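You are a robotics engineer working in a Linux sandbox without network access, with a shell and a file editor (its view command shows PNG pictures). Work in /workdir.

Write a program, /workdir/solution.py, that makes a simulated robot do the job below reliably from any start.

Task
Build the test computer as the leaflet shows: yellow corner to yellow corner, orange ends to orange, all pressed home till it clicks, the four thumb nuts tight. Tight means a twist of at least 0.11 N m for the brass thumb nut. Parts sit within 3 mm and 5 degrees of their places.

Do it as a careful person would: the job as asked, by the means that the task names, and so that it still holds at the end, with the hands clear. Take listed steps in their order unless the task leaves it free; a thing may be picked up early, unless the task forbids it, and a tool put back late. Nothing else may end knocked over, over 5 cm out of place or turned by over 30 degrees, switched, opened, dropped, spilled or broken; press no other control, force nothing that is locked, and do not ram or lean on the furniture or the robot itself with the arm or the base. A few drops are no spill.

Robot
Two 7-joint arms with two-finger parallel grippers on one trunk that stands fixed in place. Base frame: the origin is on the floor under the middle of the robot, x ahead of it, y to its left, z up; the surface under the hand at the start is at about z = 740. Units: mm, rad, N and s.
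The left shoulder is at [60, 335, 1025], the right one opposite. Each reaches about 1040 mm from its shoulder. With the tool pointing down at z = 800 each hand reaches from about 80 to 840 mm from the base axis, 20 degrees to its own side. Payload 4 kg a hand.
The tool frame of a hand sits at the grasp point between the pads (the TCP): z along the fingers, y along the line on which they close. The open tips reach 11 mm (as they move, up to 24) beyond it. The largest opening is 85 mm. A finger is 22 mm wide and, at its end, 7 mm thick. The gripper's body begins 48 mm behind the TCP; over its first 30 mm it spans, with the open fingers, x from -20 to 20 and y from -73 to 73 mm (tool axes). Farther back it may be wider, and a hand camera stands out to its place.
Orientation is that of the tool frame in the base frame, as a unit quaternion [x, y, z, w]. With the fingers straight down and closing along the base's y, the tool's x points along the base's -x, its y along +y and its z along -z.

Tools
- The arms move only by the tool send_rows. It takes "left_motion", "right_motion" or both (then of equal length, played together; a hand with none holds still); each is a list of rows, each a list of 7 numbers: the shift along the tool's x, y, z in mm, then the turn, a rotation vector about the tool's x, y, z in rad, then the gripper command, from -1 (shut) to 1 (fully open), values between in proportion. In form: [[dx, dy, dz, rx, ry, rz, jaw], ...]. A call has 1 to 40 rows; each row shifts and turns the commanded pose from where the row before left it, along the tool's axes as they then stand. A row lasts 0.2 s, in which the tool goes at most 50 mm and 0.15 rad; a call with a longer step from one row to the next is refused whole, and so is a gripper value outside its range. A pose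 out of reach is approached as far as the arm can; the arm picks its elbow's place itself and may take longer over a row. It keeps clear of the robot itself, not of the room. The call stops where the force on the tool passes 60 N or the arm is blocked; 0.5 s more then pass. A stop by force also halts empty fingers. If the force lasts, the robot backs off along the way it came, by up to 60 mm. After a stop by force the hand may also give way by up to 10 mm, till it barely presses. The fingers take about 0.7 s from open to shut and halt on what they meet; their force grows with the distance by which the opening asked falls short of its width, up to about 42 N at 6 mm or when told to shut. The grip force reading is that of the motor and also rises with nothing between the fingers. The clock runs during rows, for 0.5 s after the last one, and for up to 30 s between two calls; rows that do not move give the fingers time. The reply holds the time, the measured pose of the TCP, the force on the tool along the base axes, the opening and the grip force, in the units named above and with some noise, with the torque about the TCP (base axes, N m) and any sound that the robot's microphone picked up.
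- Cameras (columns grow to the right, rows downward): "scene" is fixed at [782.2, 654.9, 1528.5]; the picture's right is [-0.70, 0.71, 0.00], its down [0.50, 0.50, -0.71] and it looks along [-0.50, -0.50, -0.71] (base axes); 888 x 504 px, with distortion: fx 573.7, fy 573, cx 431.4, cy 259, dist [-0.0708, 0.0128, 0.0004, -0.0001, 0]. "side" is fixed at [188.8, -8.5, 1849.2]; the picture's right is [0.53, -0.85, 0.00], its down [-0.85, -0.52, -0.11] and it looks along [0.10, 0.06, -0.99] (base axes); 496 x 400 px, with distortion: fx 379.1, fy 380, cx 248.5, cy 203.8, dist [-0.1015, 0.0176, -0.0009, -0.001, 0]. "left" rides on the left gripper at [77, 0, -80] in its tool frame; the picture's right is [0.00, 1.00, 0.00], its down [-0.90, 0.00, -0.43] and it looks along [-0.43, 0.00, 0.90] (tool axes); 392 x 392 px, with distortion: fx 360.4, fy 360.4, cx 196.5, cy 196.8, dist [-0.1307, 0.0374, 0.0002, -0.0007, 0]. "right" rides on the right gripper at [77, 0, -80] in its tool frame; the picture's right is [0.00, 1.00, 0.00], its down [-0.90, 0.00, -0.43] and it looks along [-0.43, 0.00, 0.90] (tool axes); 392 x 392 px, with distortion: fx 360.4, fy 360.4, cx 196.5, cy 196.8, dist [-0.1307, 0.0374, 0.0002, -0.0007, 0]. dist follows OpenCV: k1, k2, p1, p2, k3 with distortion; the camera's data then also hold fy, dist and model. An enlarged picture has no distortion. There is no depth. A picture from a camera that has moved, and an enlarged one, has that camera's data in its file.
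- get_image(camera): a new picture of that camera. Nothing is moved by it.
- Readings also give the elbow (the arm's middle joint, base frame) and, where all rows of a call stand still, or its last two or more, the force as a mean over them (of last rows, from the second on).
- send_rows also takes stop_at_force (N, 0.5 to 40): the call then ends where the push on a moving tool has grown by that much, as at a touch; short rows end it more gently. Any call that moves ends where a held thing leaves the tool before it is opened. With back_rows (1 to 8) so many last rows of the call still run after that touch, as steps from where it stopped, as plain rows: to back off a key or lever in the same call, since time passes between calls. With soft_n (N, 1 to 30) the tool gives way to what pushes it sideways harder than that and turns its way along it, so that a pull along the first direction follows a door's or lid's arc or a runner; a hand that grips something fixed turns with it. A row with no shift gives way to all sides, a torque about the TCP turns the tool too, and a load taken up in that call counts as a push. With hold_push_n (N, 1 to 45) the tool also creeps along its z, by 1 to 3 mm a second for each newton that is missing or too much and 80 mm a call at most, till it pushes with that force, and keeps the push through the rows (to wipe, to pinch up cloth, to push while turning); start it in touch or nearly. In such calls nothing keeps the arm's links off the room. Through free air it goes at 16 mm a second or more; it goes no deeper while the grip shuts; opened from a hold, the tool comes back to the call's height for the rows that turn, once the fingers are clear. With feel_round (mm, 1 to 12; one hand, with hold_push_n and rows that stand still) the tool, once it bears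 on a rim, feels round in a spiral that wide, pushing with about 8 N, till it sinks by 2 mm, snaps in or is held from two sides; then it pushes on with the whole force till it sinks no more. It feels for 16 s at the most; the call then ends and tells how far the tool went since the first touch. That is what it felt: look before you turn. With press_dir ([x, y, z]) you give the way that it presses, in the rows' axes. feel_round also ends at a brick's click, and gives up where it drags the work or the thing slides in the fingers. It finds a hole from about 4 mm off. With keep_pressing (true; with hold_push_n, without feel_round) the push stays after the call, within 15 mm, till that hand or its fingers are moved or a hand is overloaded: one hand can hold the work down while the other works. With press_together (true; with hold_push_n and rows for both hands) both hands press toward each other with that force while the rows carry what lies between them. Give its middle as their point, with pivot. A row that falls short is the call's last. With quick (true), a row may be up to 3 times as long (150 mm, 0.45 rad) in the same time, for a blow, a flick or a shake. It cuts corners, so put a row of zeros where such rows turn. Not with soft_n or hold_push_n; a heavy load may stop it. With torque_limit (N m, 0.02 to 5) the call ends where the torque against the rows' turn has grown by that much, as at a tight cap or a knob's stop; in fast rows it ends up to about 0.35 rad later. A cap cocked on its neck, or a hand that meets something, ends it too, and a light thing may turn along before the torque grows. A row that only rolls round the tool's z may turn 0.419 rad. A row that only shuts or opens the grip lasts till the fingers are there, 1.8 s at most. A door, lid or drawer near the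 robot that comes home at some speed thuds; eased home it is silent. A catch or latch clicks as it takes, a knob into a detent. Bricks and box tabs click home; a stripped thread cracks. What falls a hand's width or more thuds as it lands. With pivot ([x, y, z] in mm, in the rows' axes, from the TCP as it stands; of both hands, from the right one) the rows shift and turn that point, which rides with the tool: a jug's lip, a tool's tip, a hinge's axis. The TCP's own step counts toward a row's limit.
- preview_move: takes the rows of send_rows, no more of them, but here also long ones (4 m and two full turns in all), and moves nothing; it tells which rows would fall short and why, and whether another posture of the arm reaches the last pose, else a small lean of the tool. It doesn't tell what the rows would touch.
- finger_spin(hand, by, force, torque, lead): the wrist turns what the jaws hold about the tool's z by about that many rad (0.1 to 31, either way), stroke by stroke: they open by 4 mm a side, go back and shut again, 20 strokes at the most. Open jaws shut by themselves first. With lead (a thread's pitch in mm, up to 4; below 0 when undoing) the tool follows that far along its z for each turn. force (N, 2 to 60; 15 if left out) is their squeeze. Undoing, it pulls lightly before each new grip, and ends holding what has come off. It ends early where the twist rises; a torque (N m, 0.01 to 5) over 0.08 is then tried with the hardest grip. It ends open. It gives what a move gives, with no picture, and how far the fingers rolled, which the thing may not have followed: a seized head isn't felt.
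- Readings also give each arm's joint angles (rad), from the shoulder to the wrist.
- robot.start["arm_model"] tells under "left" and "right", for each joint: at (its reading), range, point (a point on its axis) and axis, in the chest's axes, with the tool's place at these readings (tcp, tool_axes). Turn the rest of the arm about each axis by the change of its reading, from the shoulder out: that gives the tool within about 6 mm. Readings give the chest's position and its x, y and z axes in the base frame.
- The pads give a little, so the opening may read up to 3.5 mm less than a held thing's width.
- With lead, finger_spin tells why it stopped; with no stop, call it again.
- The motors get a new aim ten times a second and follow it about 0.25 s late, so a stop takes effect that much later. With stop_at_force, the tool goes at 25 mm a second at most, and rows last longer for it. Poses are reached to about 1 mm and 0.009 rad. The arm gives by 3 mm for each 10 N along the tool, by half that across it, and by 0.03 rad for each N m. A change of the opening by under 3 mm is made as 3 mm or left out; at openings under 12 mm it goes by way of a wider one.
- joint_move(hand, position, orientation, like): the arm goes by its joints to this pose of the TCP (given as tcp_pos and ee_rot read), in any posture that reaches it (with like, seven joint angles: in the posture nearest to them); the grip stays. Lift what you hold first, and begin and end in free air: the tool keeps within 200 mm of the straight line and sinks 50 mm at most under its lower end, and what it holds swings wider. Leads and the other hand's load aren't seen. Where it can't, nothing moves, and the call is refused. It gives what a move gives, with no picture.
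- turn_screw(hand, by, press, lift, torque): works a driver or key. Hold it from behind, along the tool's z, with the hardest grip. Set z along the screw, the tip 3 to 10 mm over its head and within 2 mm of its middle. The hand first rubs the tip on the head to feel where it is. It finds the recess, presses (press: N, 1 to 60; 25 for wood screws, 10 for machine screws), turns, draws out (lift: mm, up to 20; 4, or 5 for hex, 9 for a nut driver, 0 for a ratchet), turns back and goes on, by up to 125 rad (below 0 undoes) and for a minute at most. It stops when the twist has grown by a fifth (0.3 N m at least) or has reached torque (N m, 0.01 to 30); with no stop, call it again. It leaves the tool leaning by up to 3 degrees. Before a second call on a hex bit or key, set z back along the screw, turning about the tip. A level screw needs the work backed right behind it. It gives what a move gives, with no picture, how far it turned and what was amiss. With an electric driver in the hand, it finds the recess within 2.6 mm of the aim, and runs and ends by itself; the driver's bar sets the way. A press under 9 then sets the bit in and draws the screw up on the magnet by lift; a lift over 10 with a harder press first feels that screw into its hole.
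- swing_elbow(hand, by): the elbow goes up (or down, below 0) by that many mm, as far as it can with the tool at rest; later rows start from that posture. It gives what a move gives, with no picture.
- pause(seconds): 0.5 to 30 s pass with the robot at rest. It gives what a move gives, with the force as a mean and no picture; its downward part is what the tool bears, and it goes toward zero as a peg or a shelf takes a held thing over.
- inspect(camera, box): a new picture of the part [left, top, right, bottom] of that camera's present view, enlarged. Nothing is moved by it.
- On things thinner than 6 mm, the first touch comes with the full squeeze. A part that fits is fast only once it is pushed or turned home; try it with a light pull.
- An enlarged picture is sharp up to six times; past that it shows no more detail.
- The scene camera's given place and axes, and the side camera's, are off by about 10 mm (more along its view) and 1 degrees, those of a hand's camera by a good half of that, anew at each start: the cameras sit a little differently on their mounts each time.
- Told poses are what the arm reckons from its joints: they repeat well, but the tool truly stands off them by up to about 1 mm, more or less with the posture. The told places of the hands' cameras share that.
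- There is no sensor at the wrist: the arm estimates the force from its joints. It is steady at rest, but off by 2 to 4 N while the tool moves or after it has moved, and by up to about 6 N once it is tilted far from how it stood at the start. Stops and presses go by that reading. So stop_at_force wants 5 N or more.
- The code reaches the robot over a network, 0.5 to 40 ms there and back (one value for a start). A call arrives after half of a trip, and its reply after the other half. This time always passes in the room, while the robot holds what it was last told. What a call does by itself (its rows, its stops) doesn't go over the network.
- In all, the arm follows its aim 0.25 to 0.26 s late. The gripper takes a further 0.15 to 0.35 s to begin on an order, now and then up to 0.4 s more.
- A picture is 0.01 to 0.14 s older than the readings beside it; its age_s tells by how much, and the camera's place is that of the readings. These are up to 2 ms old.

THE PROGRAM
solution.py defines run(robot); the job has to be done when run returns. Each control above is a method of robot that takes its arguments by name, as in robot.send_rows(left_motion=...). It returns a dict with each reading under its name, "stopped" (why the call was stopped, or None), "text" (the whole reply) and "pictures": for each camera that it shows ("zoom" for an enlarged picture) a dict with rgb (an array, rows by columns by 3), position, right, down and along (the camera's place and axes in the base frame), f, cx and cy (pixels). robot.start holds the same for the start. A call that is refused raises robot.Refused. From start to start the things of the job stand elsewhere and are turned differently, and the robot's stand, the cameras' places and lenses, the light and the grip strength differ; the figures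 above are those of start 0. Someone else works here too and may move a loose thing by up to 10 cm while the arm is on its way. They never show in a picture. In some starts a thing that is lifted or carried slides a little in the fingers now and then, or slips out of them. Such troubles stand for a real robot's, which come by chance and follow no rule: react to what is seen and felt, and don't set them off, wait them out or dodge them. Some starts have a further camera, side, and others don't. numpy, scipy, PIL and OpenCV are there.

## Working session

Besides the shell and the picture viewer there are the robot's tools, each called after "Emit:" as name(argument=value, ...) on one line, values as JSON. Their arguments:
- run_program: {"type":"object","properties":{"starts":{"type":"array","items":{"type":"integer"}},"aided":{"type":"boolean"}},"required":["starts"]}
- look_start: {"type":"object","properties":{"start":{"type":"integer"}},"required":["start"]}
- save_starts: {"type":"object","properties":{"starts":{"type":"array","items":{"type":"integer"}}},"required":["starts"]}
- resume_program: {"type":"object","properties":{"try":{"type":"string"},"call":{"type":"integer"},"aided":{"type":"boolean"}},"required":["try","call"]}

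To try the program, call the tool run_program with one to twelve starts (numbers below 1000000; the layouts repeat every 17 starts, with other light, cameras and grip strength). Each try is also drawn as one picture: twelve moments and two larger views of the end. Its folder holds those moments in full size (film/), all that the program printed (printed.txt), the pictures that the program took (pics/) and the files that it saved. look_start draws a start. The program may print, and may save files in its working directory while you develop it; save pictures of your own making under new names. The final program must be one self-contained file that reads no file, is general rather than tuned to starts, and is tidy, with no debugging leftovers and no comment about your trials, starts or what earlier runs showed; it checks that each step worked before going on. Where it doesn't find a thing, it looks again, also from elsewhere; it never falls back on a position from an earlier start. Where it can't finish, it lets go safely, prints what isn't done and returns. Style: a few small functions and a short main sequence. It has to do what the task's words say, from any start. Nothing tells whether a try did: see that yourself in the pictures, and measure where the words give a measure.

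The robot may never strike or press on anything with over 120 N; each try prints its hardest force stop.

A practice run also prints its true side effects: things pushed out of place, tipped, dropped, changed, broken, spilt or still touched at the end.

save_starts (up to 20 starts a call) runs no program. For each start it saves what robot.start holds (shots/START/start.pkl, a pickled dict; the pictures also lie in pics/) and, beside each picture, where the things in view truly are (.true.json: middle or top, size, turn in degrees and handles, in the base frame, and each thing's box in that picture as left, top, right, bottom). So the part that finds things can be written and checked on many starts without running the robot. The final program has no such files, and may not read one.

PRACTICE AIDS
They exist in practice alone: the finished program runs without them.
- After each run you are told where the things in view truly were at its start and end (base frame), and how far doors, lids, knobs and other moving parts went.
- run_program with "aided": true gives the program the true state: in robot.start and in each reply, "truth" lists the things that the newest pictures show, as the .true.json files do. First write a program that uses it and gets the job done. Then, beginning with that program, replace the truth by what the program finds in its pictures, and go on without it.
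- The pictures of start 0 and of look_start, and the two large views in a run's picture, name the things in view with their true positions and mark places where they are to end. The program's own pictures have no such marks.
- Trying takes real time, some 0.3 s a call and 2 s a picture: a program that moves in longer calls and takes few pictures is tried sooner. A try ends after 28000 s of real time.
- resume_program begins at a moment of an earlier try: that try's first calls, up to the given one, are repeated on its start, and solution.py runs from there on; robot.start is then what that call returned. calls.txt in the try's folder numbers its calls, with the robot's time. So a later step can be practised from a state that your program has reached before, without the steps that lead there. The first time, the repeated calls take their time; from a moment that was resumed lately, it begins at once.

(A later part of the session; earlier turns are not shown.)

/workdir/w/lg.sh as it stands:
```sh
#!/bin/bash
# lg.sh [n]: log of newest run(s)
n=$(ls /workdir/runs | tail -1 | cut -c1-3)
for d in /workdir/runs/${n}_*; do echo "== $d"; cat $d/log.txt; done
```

```bash
cd /workdir; ls; ls w w/src; cat w/e8.py; cat w/x0.py; nproc; free -g
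```

```text
__pycache__
pics
runs
shots
solution.py
start0
w
w:
__pycache__
a.png
b.png
board.pkl
board2.pkl
build.sh
dev.py
e1.py
e2.py
e3.py
e4.py
e5.py
e6.py
e7.py
e8.py
lg.sh
lib0.py
mm.pkl
mont.py
mountL0.npy
mount_008_start0_L.npy
mount_008_start11_L.npy
off.py
rw.sh
sc0.png
sc1.png
sc2.png
sc3.png
sh.py
src
t1.py
t2.py
t3.py
t4.py
t5.py
t6.py
t7.py
t8.py
t9.py
tools.py
tr.py
x0.py

w/src:
a_geometry.py
b_models.py
c_vision.py
d_arm.py
e_bench.py
f_find.py
g_plan.py
h_skills.py
def run(robot):
    bench, resumed = open_bench(robot)
    L, R = bench.hands
    for part in bench.parts[1:4]: part.seated = True
    bench.board.pose[:3, :3] = turn('z', -0.07)[:3, :3]; bench.board.pose[2, 3] = 778.3
    try:
        if FRAME_TEST:
            part = bench.parts[5]; hand = L
            part.pose = bench.goal(part)
            T = part.pose @ shift(z=6.8 + tip_reach(39)) @ turn('z', 90) @ DOWN
            if L.arm.solve(T) is None: T = T @ turn('z', 180)
            travel(bench, hand, shift(z=15) @ T); hand.set_jaws(39); hand.settle(shift(z=4) @ T)
            for force in (6, 20, 36):
                st = hand.feel(shift(z=-6 - force / 1.6) @ T, force, 1.0)
                note('push', force, st, hand.tool()[:3, 3] - T[:3, 3], hand.read('width'), hand.read('ft_force'), sounds(bench.link.readings))
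            hand.follow([shift(z=50) @ T], rest=2)
            part.pose, sc = refit(bench, hand, part.solid, part.pose, (.3, .3, 3, 3, 3, 1), 2, [part])
            for k in (6, 8): bench.parts[k].pose = bench.goal(bench.parts[k])
        for part in bench.parts[4:16]:
            if part.seated or part.pose is None: continue
            tag = part.name.split()[-2 if 'module' in part.name else -1]
            o = choose(bench, part)
            if len(o) < 2: note('NO GRIP', part.name); continue
            cost, hand, grip, a, deg, b = o
            note('====', part.name, hand.side, grip.width, slant(grip.pose), a, b, deg)
            take(bench, hand, part, grip, a)
            note('width', hand.read('width'), hand.read('ft_force'))
            check_hold(bench, hand)
            d_show(bench, hand, tag)
            T = aim(bench, hand, deg)
            hand.settle(shift(z=part.travel + 2) @ T)
            checkpoint(bench, 'over ' + tag)
            for force in (6, 12, 18, 24, 30, 38):
                c = bench.link.clicks
                st = hand.feel(shift(z=-4 - force / 1.6) @ T, force, 1.0)
                note('push', force, st, hand.tool()[:3, 3] - T[:3, 3], hand.read('ft_force'), sounds(bench.link.readings)[0])
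                if 'snap' in bench.link.readings['text']: note(repr(bench.link.readings.get('heard'))); break
            let_go(bench, hand, b)
            part.pose, sc = refit(bench, hand, part.solid, part.pose, (.3, .3, 3, 3, 3, 1), 2, [part])
            note('off seat', dv(inv(bench.goal(part, deg)) @ part.pose))
            part.seated = True
            checkpoint(bench, 'done ' + tag)
            save()
            if tag == STOP: break
    except Exception:
        note(traceback.format_exc())
    save()
STOP = 'none'; FRAME_TEST = 1
def setup(bench):
    from tr import truth
    for h in bench.hands:
        sc = calibrate(bench, h); note('calib', h.side, sc, dv(inv(MOUNT) @ h.mount))
    bench.frame = shift(*(np.array((398.2, 117.1, 778.2)) + OFFSET))
    for p in bench.parts:
        if p.home is not None: p.pose = bench.frame @ p.home
    bench.board.pose = bench.frame @ shift(59.8, 267.9, -11.6)
    for p, t in zip([p for p in bench.parts if p.solid is NUT], [t for t in truth(LAYOUT) if 'nut' in t['name']][::-1]):
        p.pose = shift(*t['centre'][:2], 751)

def sounds(r):
    return [l for l in r['text'].split('\n') if l.strip() and not l.startswith(('left', 'right', 'time_s', 'chest', 'stopped'))], {k: v for k, v in r.items() if not k.startswith(('left', 'right', 'time_s', 'chest', 'stopped', 'text', 'pictures'))}

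def d_show(bench, hand, tag, yaws=(0, 90)):
    other, part = bench.other(hand), hand.part
    s = 1 if hand.side == 'left' else -1
    first = True
    for k, yaw in enumerate(yaws):
        best = None
        for flip in (0, 180):
            Q = shift(480, 70 * s, 1020) @ turn('z', yaw + flip) @ shift(*-part.solid.middle)
            T = Q @ inv(hand.held)
            q = hand.arm.solve(T)
            if q is not None:
                c = np.abs(q - hand.read('joint angles')).max()
                if best is None or c < best[0]: best = c, T
        if best is None: note('no show', yaw); continue
        if first: travel(bench, hand, best[1])
        else: hand.follow([best[1]])
        hand.send([np.zeros(6)] * 2)
        P = carry(hand.tool() @ hand.held, part.solid.middle)
        if first:
            for sl in (100, 92, 85, 75):
                V = viewpoint(P, 230 + part.solid.radius * .6, 90 * s, sl)
                if other.arm.solve(V) is not None: break
            other.set_jaws(85)
            travel(bench, other, V); other.send([np.zeros(6)] * 2)
        first = False
        keep(f'{tag}_side{k}', other, other.look(P, part.solid.radius + 5), T=hand.tool() @ hand.held, solid=sname(part.solid), holder=hand.tool())
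        if part.solid.radius > 40:
            keep(f'{tag}_sidez{k}', other, other.look(carry(hand.tool() @ hand.held, (0, 0, 10)), 48), T=hand.tool() @ hand.held, solid=sname(part.solid), holder=hand.tool())
    other.cross(route(bench, other, other.resting_place()) or [])
2
               total        used        free      shared  buff/cache   available
Mem:               3           0           3           0           0           3
Swap:              0           0           0
```

Emit:
resume_program(try="020_start13", call=193)

```text
start 13: the program ran to its end; ended at 598 s after 229 calls; force stops 1, the hardest at 61 N; side effects: rig card is still touched; picture: runs/021_start13/film.png
truly, at the start (base frame, mm): green mainboard middle [458.0, 285.0, 782.0], turned -90.0 degrees; processor middle [340.0, -190.0, 767.0], turned -90.0 degrees; brass thumb nut middle [256.0, 276.0, 758.0], turned 178.0 degrees; brass thumb nut middle [297.0, 281.0, 758.0], turned -134.0 degrees; brass thumb nut middle [240.0, 366.0, 758.0], turned 1.0 degrees; brass thumb nut middle [268.0, 132.0, 758.0], turned 78.0 degrees; socket frame middle [336.0, -272.0, 764.0], turned -90.0 degrees; chipset heat sink middle [336.0, -355.0, 765.0], turned -90.0 degrees; wireless module middle [226.0, -408.0, 752.0], turned -122.0 degrees; security module middle [270.0, -245.0, 769.0], turned -90.0 degrees; beeper module middle [257.0, -422.0, 745.0], turned -91.0 degrees; boot stick middle [270.0, -355.0, 778.0], turned -90.0 degrees; white memory module middle [443.0, -336.0, 769.0], turned -90.0 degrees; white memory module middle [443.0, -384.0, 769.0], turned -90.0 degrees; tower cooler middle [453.0, -195.0, 808.0], turned -90.0 degrees; cooler fan middle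 [453.0, -278.0, 792.0], turned -90.0 degrees
truly, at the end (base frame, mm): green mainboard middle [399.0, 17.0, 794.0], turned -90.0 degrees; processor middle [377.0, 11.0, 784.0], turned -90.0 degrees; brass thumb nut middle [256.0, 276.0, 758.0], turned 178.0 degrees; brass thumb nut middle [297.0, 281.0, 758.0], turned -135.0 degrees; brass thumb nut middle [240.0, 366.0, 758.0], turned 0.0 degrees; brass thumb nut middle [268.0, 132.0, 758.0], turned 78.0 degrees; socket frame middle [377.0, 12.0, 782.0], turned -89.0 degrees; chipset heat sink middle [511.0, -163.0, 760.0], turned 41.0 degrees; wireless module middle [225.0, -408.0, 751.0], turned -122.0 degrees; security module middle [446.0, -9.0, 793.0], turned -90.0 degrees; beeper module middle [257.0, -422.0, 745.0], turned -91.0 degrees; boot stick middle [314.0, 37.0, 803.0], turned -90.0 degrees; white memory module middle [394.0, 80.0, 798.0], turned -90.0 degrees; white memory module middle [393.0, 99.0, 800.0], turned -90.0 degrees; tower cooler middle [377.0, 26.0, 836.0], turned -90.0 degrees; cooler fan middle [376.0, 45.0, 854.0], turned 90.0 degrees
```

```bash
cd /workdir; w/lg.sh; cat w/sh.py | head -40
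```

```text
== /workdir/runs/021_start13
[0 0] resumed /workdir/runs/020_start13/state_193_273.40.pkl 274.1
[199 281] push 6 True [-0.45 -0.08  0.42] 38.8 [0.6 1.1 1.4] (['stops so far: 1, the hardest at 61 N'], {'stops so far': '1, the hardest at 61 N'})
[200 285] push 20 True [-0.05  0.02 -1.08] 38.8 [0.1 1.1 1.2] (['heard: snap', 'stops so far: 1, the hardest at 61 N'], {'heard': 'snap', 'stops so far': '1, the hardest at 61 N'})
[201 289] push 36 True [ 0.65  0.12 -0.98] 38.8 [-0.3  1.1  3.7] (['stops so far: 1, the hardest at 61 N'], {'stops so far': '1, the hardest at 61 N'})
[203 290]   refit run FRAME moved [ 0.04 -0.24 -1.21] [ 0.21 -0.29  0.6 ] score 0.7 at [377.31  12.25 778.79]
[203 290] ==== boot stick left 8 15.0 22 22 0
[207 297]   refit take BOOT_STICK moved [ 0.31  0.15 -0.  ] [-0.63 -0.33  0.18] score 0.56 at [ 270.44 -355.1   755.  ]
[214 306] width 8.0 [ 0.1  0.7 -0.9]
[215 306]   refit check_hold BOOT_STICK moved [ 0.11 -0.19  0.  ] [-0.32  0.2   0.04] score 0.56 at [ 269.61 -355.    803.52]
[228 329]   refit check_hold BOOT_STICK moved [ 0.78 -0.02  0.  ] [ 0.01 -0.25  0.02] score 0.55 at [315.12  36.17 806.29]
[229 329]   refit aim BOARD moved [-0.14 -0.19  0.  ] [ 0.01 -0.    0.06] score 0.74 at [399.11  17.26 778.3 ]
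[233 333] CHECKPOINT over stick call 233
[234 335] push 6 True [-0.06 -0.41  7.79] [-0.8  0.1  0.8] ['stops so far: 1, the hardest at 61 N']
[235 337] push 12 True [-0.16  0.09  5.59] [-0.6  1.3 -2.7] ['heard: snap', 'stops so far: 1, the hardest at 61 N']
[235 337] 'snap'
[239 340]   refit run BOOT_STICK moved [-0.35 -0.22  1.01] [ 0.82 -0.65 -0.34] score 0.71 at [314.9   37.28 785.42]
[239 340] off seat [-0.21  0.01  6.62  0.59 -0.71 -0.59]
[240 341] CHECKPOINT done stick call 240
[240 341] ==== memory module right 6 0.0 15.0 20 0
[243 345]   refit take MEMORY moved [ 0.29 -0.78  0.  ] [ 0.23  0.01 -0.08] score 0.7 at [ 443.29 -336.71  751.  ]
[250 354] width 6.4 [ 1.  -0.2 -0.4]
[251 354]   refit check_hold MEMORY moved [-0.11  0.34 -0.  ] [-0.86  0.31  0.05] score 0.51 at [ 443.08 -337.28  798.1 ]
[267 378]   refit check_hold MEMORY moved [-0.29 -0.03 -0.  ] [-0.51 -0.16  0.03] score 0.62 at [393.62  79.32 803.  ]
[268 378]   refit aim BOARD moved [-0.67  0.26  0.02] [ 0.04  0.   -0.01] score 0.75 at [398.44  17.54 778.32]
[272 382] CHECKPOINT over memory call 272
[273 384] push 6 True [0.15 0.27 6.63] [ 0.6 -0.4  1.7] ['stops so far: 1, the hardest at 61 N']
[274 386] push 12 True [0.35 0.27 5.43] [ 0.5 -0.6  1.2] ['stops so far: 1, the hardest at 61 N']
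[275 389] push 18 True [-0.05  0.97  4.03] [ 0.  -0.9  1.5] ['stops so far: 1, the hardest at 61 N']
[276 393] push 24 True [-0.15  0.27  1.43] [ 0.4 -0.2  1.1] ['heard: snap', 'stops so far: 1, the hardest at 61 N']
[276 393] 'snap'
[280 397]   refit run MEMORY moved [ 0.15 -0.22 -0.71] [ 0.13 -0.63 -0.01] score 0.84 at [393.46  81.09 780.09]
[280 397] off seat [ 0.01  0.05  0.72  0.08 -0.43  0.04]
[281 398] CHECKPOINT done memory call 281
[281 398] ==== memory module right 6 0.0 20 15.0 0
[283 402]   refit take MEMORY moved [ 0.16 -0.83  0.  ] [-0.19  0.03 -0.02] score 0.75 at [ 443.15 -384.89  751.  ]
[290 410] width 6.4 [-0.5  0.3 -0.6]
[291 410]   refit check_hold MEMORY moved [-0.07  0.29 -0.  ] [-0.57  0.24  0.02] score 0.56 at [ 443.36 -384.67  796.56]
[305 430]   refit check_hold MEMORY moved [ 0.05  0.32 -0.  ] [-0.7   0.03  0.01] score 0.64 at [394.31  99.39 802.56]
[306 430]   refit aim BOARD moved [-0.62 -0.75  0.  ] [0.01 0.   0.09] score 0.53 at [397.82  16.79 778.33]
[310 434] CHECKPOINT over memory call 310
[311 436] push 6 True [0.07 0.64 5.92] [-0.4  0.4 -0.5] ['stops so far: 1, the hardest at 61 N']
[312 438] push 12 True [0.17 0.54 5.72] [-0.2 -0.2  1.1] ['stops so far: 1, the hardest at 61 N']
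[313 441] push 18 True [-0.63  0.94  5.72] [-0.3  1.6  0.2] ['stops so far: 1, the hardest at 61 N']
[314 445] push 24 True [-0.53  0.04  0.52] [-0.3  1.   2.2] ['stops so far: 1, the hardest at 61 N']
[315 449] push 30 True [-0.43  0.84  0.42] [-1.2  0.6  1.7] ['stops so far: 1, the hardest at 61 N']
[316 455] push 38 True [-0.03  0.34  0.12] [-1.6 -0.5  1.4] ['stops so far: 1, the hardest at 61 N']
[320 458]   refit run MEMORY moved [0.03 0.27 1.03] [ 0.11 -1.31 -0.02] score 0.86 at [393.04 100.2  780.51]
[320 458] off seat [ 0.34  0.92  1.1   0.39 -1.24 -0.01]
[321 460] CHECKPOINT done memory call 321
[321 460] ==== tower cooler right 40 0.0 54 54 0
[324 463]   refit take COOLER moved [0.37 0.46 0.  ] [ 0.22 -0.05 -0.09] score 0.6 at [ 453.4  -209.32  752.95]
[330 472] width 40.0 [ 0.4  0.1 -3.5]
[331 472]   refit check_hold COOLER moved [-0.19 -0.01 -0.  ] [-0.27  0.09  0.02] score 0.56 at [ 454.21 -210.55  799.62]
[345 489]   refit check_hold COOLER moved [ 0.01 -0.04 -0.  ] [ 0.06  0.16 -0.02] score 0.58 at [375.68  12.94 804.81]
[346 489]   refit aim BOARD moved [ 0.54 -0.13  0.01] [-0.   -0.    0.03] score 0.5 at [398.36  16.66 778.34]
[350 494] CHECKPOINT over cooler call 350
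[351 496] push 6 True [ 0.26 -0.32  1.57] [ 1.2 -0.8 -1.7] ['stops so far: 1, the hardest at 61 N']
[352 498] push 12 True [ 0.26 -0.02  1.57] [ 0.3 -0.6 -1.6] ['stops so far: 1, the hardest at 61 N']
[353 501] push 18 True [-0.24  0.78  1.27] [ 0.6 -0.5 -1.9] ['stops so far: 1, the hardest at 61 N']
[354 504] push 24 True [-0.24 -0.02  0.27] [ 0.   0.8 -2.7] ['heard: snap', 'stops so far: 1, the hardest at 61 N']
[354 504] 'snap'
[358 508]   refit run COOLER moved [0.08 0.12 0.2 ] [0.   0.19 0.11] score 0.59 at [376.5   11.87 780.91]
[358 508] off seat [ 0.13  0.25  0.47  0.09 -0.06  0.  ]
[359 509] CHECKPOINT done cooler call 359
[359 509] ==== cooler fan right 80 0.0 85 85 180
[362 514]   refit take FAN moved [ 0.36  0.06 -0.  ] [-0.57 -0.03  0.  ] score 0.48 at [ 453.39 -278.35  751.  ]
[369 524] width 79.9 [ 0.7 -1.1 -1.3]
[370 524]   refit check_hold FAN moved [-0.31  0.04 -0.  ] [ 0.03 -1.15  0.17] score 0.37 at [ 452.88 -277.01  827.7 ]
[384 543]   refit check_hold FAN moved [ 0.58 -0.2   0.01] [ 0.33 -0.27  0.04] score 0.52 at [375.29  45.28 866.6 ]
[385 543]   refit aim BOARD moved [ 0.   -0.25 -0.  ] [-0.   -0.   -0.06] score 0.39 at [398.36  16.41 778.34]
[389 547] CHECKPOINT over fan call 389
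[390 555] push 6 True [0.38 0.33 2.44] [0.  0.5 1.1] ['stops so far: 1, the hardest at 61 N']
[391 558] push 12 True [0.28 0.43 2.44] [0.8 0.2 1.5] ['stops so far: 1, the hardest at 61 N']
[392 560] push 18 True [0.08 0.63 1.44] [ 0.9  2.3 -1. ] ['heard: snap', 'stops so far: 1, the hardest at 61 N']
[392 560] 'snap'
[396 564]   refit run FAN moved [-0.07 -0.04 -1.36] [ 0.53  0.02 -0.13] score 0.54 at [376.1   45.23 811.43]
[396 564] off seat [ 0.24 -0.57  0.07 -0.2  -0.21  0.1 ]
[397 565] CHECKPOINT done fan call 397
[397 565] ==== video card right 17 30.0 31 31 0
[401 571]   refit take CARD moved [ 0.41  0.31 -0.  ] [-0.15 -0.52  0.03] score 0.66 at [ 546.44 -256.89  750.86]
[408 580] width 18.1 [-0.2 -0.7 -2.5]
[409 580]   refit check_hold CARD moved [-0.21 -0.38 -0.  ] [-0.29  0.51 -0.26] score 0.7 at [ 546.4  -257.48  799.09]
[422 598] Traceback (most recent call last):
  File "solution.py", line 1045, in run
    T = aim(bench, hand, deg)
  File "solution.py", line 842, in aim
    travel(bench, hand, shift(z=part.travel + 18) @ bench.goal(part, degrees) @ inv(hand.held))
    ~~~~~~^^^^^^^^^^^^^^^^^^^^^^^^^^^^^^^^^^^^^^^^^^^^^^^^^^^^^^^^^^^^^^^^^^^^^^^^^^^^^^^^^^^^^
  File "solution.py", line 709, in travel
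    raise Trouble(f"no free way for the {hand.side} arm")
<run_path>.Trouble: no free way for the right arm

exec(open('/workdir/w/tools.py').read())
# sh.py regex cols [gain] [run]: montage of the kept pictures with overlays
run=sys.argv[4] if len(sys.argv)>4 else sorted(os.listdir('/workdir/runs'))[-1]
S=load(run);ks=[k for k in S if re.search(sys.argv[1],k)];gain=float(sys.argv[3]) if len(sys.argv)>3 else 1.2
ims=[]
for k in ks:
    p=S[k];v=mkview(p)
    ims.append(overlay(v,[(globals()[p['solid']],p['T'])] if 'solid' in p and not os.environ.get('PLAIN') else [],1,gain))
mont(ims,int(sys.argv[2]),names=ks,scale=float(os.environ.get('SC',1)));print(ks)
```

View /workdir/runs/021_start13/film.png

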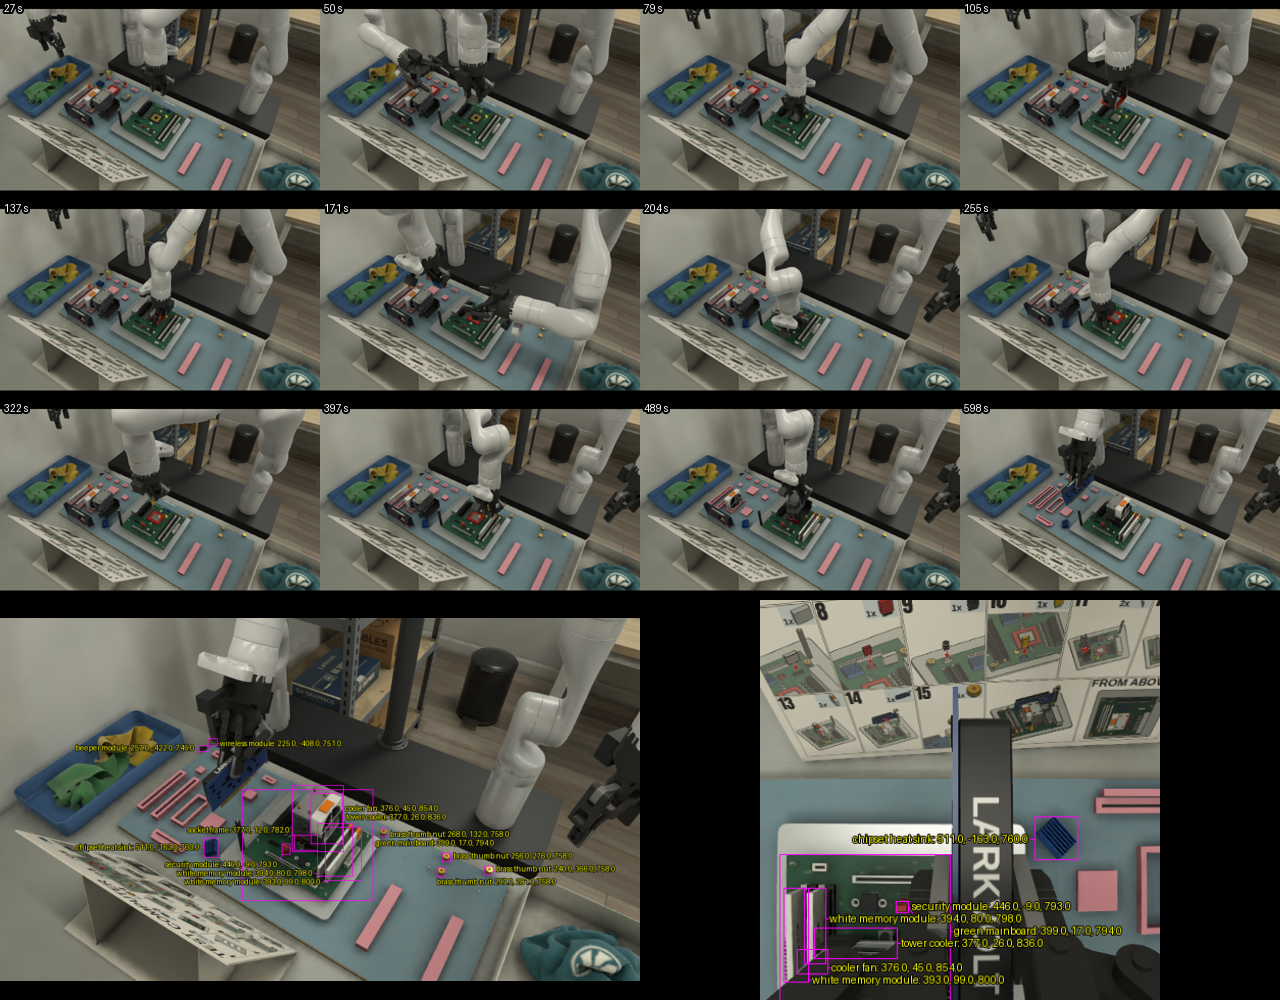

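```bash
cd /workdir; ls runs/021_start13 runs/021_start13/film runs/020_start13; cat runs/020_start13/log.txt | sed -n 1,200p | cut -c1-200 | grep -n -i -A22 'heat' | head -60; sed -n 105,155p runs/021_start13/calls.txt | cut -c1-160
```

```text
runs/020_start13:
calls.txt
film
film.png
log.txt
pics
printed.txt
raw.txt
shots.pkl
solution.py
state_110_146.20.pkl
state_140_187.00.pkl
state_151_206.80.pkl
state_182_252.40.pkl
state_193_273.40.pkl
state_58_68.30.pkl
state_69_88.00.pkl
state_99_126.00.pkl

runs/021_start13:
calls.txt
film
film.png
log.txt
pics
printed.txt
raw.txt
shots.pkl
solution.py
state_233_332.80.pkl
state_240_341.40.pkl
state_272_381.90.pkl
state_281_398.00.pkl
state_310_433.50.pkl
state_321_459.50.pkl
state_350_493.50.pkl
state_359_508.90.pkl
state_389_546.70.pkl
state_397_564.60.pkl

runs/021_start13/film:
00_27s.png
01_50s.png
02_79s.png
03_105s.png
04_137s.png
05_171s.png
06_204s.png
07_255s.png
08_322s.png
09_397s.png
10_489s.png
11_598s.png
34:[110 146] ==== chipset heat sink right 36 15.0 50 45.0 0
35:[113 151]   refit take HEAT_SINK moved [-0.74  0.11  0.01] [-0.02  0.48  0.11] score 0.73 at [ 335.19 -354.89  755.61]
36-[120 160] width 36.0 [0.8 0.  0.1]
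37:[121 160]   refit check_hold HEAT_SINK moved [-0.19 -0.02 -0.01] [ 0.32 -0.04 -0.17] score 0.65 at [ 335.56 -355.17  799.58]
38:[135 183]   refit check_hold HEAT_SINK moved [ 0.04 -0.04 -0.01] [-0.04  0.04 -0.05] score 0.71 at [447.34  31.6  800.07]
39-[136 183]   refit aim BOARD moved [-0.32 -0.25  0.05] [ 0.02 -0.02  0.01] score 0.62 at [398.42  17.27 778.51]
40-[140 187] CHECKPOINT over sink call 140
41-[141 189] push 6 True [-0.43 -0.08  1.06] [1.5 0.8 2. ] ['stops so far: 1, the hardest at 62 N']
42-[142 192] push 12 True [-0.33  0.12  0.96] [0.6 0.3 2.1] ['stops so far: 1, the hardest at 62 N']
43-[143 195] push 20 True [-0.23  0.12  0.86] [0.3 0.1 2. ] ['stops so far: 1, the hardest at 62 N']
44-[144 198] push 28 False [-0.53  0.12 -0.74] [-6.2 -5.5 25.2] ['heard: snap', 'stops so far: 1, the hardest at 62 N']
45-[145 202] push 38 False [ 0.07  0.12 -3.34] [-11.1 -10.6  48.9] ['stops so far: 1, the hardest at 62 N']
46:[146 202]   refit check_hold HEAT_SINK moved [-0.85 -0.03 -0.  ] [-0.19 -2.48  0.08] score 0.65 at [444.48  32.45 775.4 ]
47:[150 206]   refit run HEAT_SINK moved [-0.03  0.02 -0.83] [ 0.19  0.4  -0.34] score 0.65 at [444.38  32.5  774.58]
48-[150 206] off seat [-1.04  0.22 -3.97  0.13  2.49 -0.34]
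49-[151 207] CHECKPOINT done sink call 151
50-[151 207] ==== security module left 6 0.0 20 20 0
51-[156 219]   refit take SECURITY moved [ 0.24 -0.01 -0.  ] [0.3  0.01 0.39] score 0.58 at [ 270.24 -244.94  755.  ]
52-[163 228] width 6.0 [ 0.  -0.2  0.2]
53-[164 228]   refit check_hold SECURITY moved [-0.27 -0.22 -0.  ] [-0.49  0.44 -0.04] score 0.43 at [ 269.74 -244.1   801.3 ]
54-[177 248]   refit check_hold SECURITY moved [-0.02 -0.03 -0.  ] [-0.06  0.15 -0.05] score 0.35 at [446.73  -7.46 802.91]
55-[178 248]   refit aim BOARD moved [0.83 0.18 0.01] [-0.   -0.01  0.05] score 0.59 at [399.25  17.45 778.52]
56-[182 252] CHECKPOINT over security call 182
57-[183 255] push 6 True [-0.28 -0.34  5.  ] [-0.6  0.1  1.6] ['stops so far: 1, the hardest at 62 N']
58-[184 258] push 12 True [-0.38 -0.04  2.9 ] [-1.4  0.2  1.5] ['stops so far: 1, the hardest at 62 N']
59-[185 261] push 20 True [-0.38  0.26 -0.5 ] [-1.1  1.   2.7] ['heard: snap', 'stops so far: 1, the hardest at 62 N']
60-[186 264] push 28 False [-0.28 -0.14 -0.9 ] [-5.6  3.8 24.5] ['stops so far: 1, the hardest at 62 N']
61-[187 268] push 38 False [-0.18 -1.44 -6.7 ] [-9.5  7.9 42.9] ['stops so far: 1, the hardest at 62 N']
62-[188 268]   refit check_hold SECURITY moved [-0.42 -0.   -0.  ] [ 0.23 -0.05 -0.21] score 0.32 at [446.35  -8.57 772.32]
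63-[192 272]   refit run SECURITY moved [-0.32 -0.02  1.  ] [ 0.07 -2.    0.06] score 0.36 at [446.52  -8.58 773.33]
64-[192 272] off seat [ 0.24 -1.08 -5.68  0.01 -2.54  0.3 ]
65-[193 273] CHECKPOINT done security call 193
66-[193 273] ==== boot stick right 17 15.0 31 31 0
67-[196 277]   refit take BOOT_STICK moved [-0.11  0.2   0.01] [ 0.15 -0.57  0.31] score 0.59 at [ 270.12 -354.74  755.01]
68-[203 286] width 17.2 [0.8 0.2 0.4]
69-[204 286]   refit check_hold BOOT_STICK moved [-0.35 -0.01  0.  ] [-0.03  0.    0.06] score 0.52 at [ 269.25 -354.21  803.2 ]
105 141.1 s inspect
106 143.1 s send_rows
107 144.0 s send_rows
108 145.3 s send_rows
109 145.3 s inspect
110 146.4 s pause
111 149.3 s send_rows
112 150.6 s send_rows
113 150.6 s inspect
114 152.1 s send_rows
115 153.0 s send_rows
116 153.9 s send_rows
117 155.8 s send_rows
118 157.4 s send_rows
119 158.3 s send_rows
120 159.5 s send_rows
121 159.5 s inspect
122 162.3 s send_rows
123 163.2 s send_rows
124 164.3 s send_rows
125 167.7 s send_rows
126 171.0 s send_rows
127 171.9 s send_rows
128 171.9 s inspect
129 174.0 s send_rows
130 175.0 s send_rows
131 175.0 s inspect
132 178.3 s send_rows
133 181.5 s send_rows
134 182.2 s send_rows
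135 182.2 s inspect
136 182.2 s inspect
137 183.4 s send_rows
138 184.3 s send_rows
139 185.2 s send_rows
140 186.2 s pause
141 188.2 s send_rows
142 190.6 s send_rows
143 193.5 s send_rows
144 196.9 s send_rows
145 200.6 s send_rows
146 200.7 s inspect
147 202.8 s send_rows
148 204.0 s send_rows
149 205.5 s send_rows
150 205.5 s inspect
151 206.5 s pause
152 211.4 s send_rows
153 214.7 s send_rows
154 217.8 s send_rows
155 219.4 s send_rows
```

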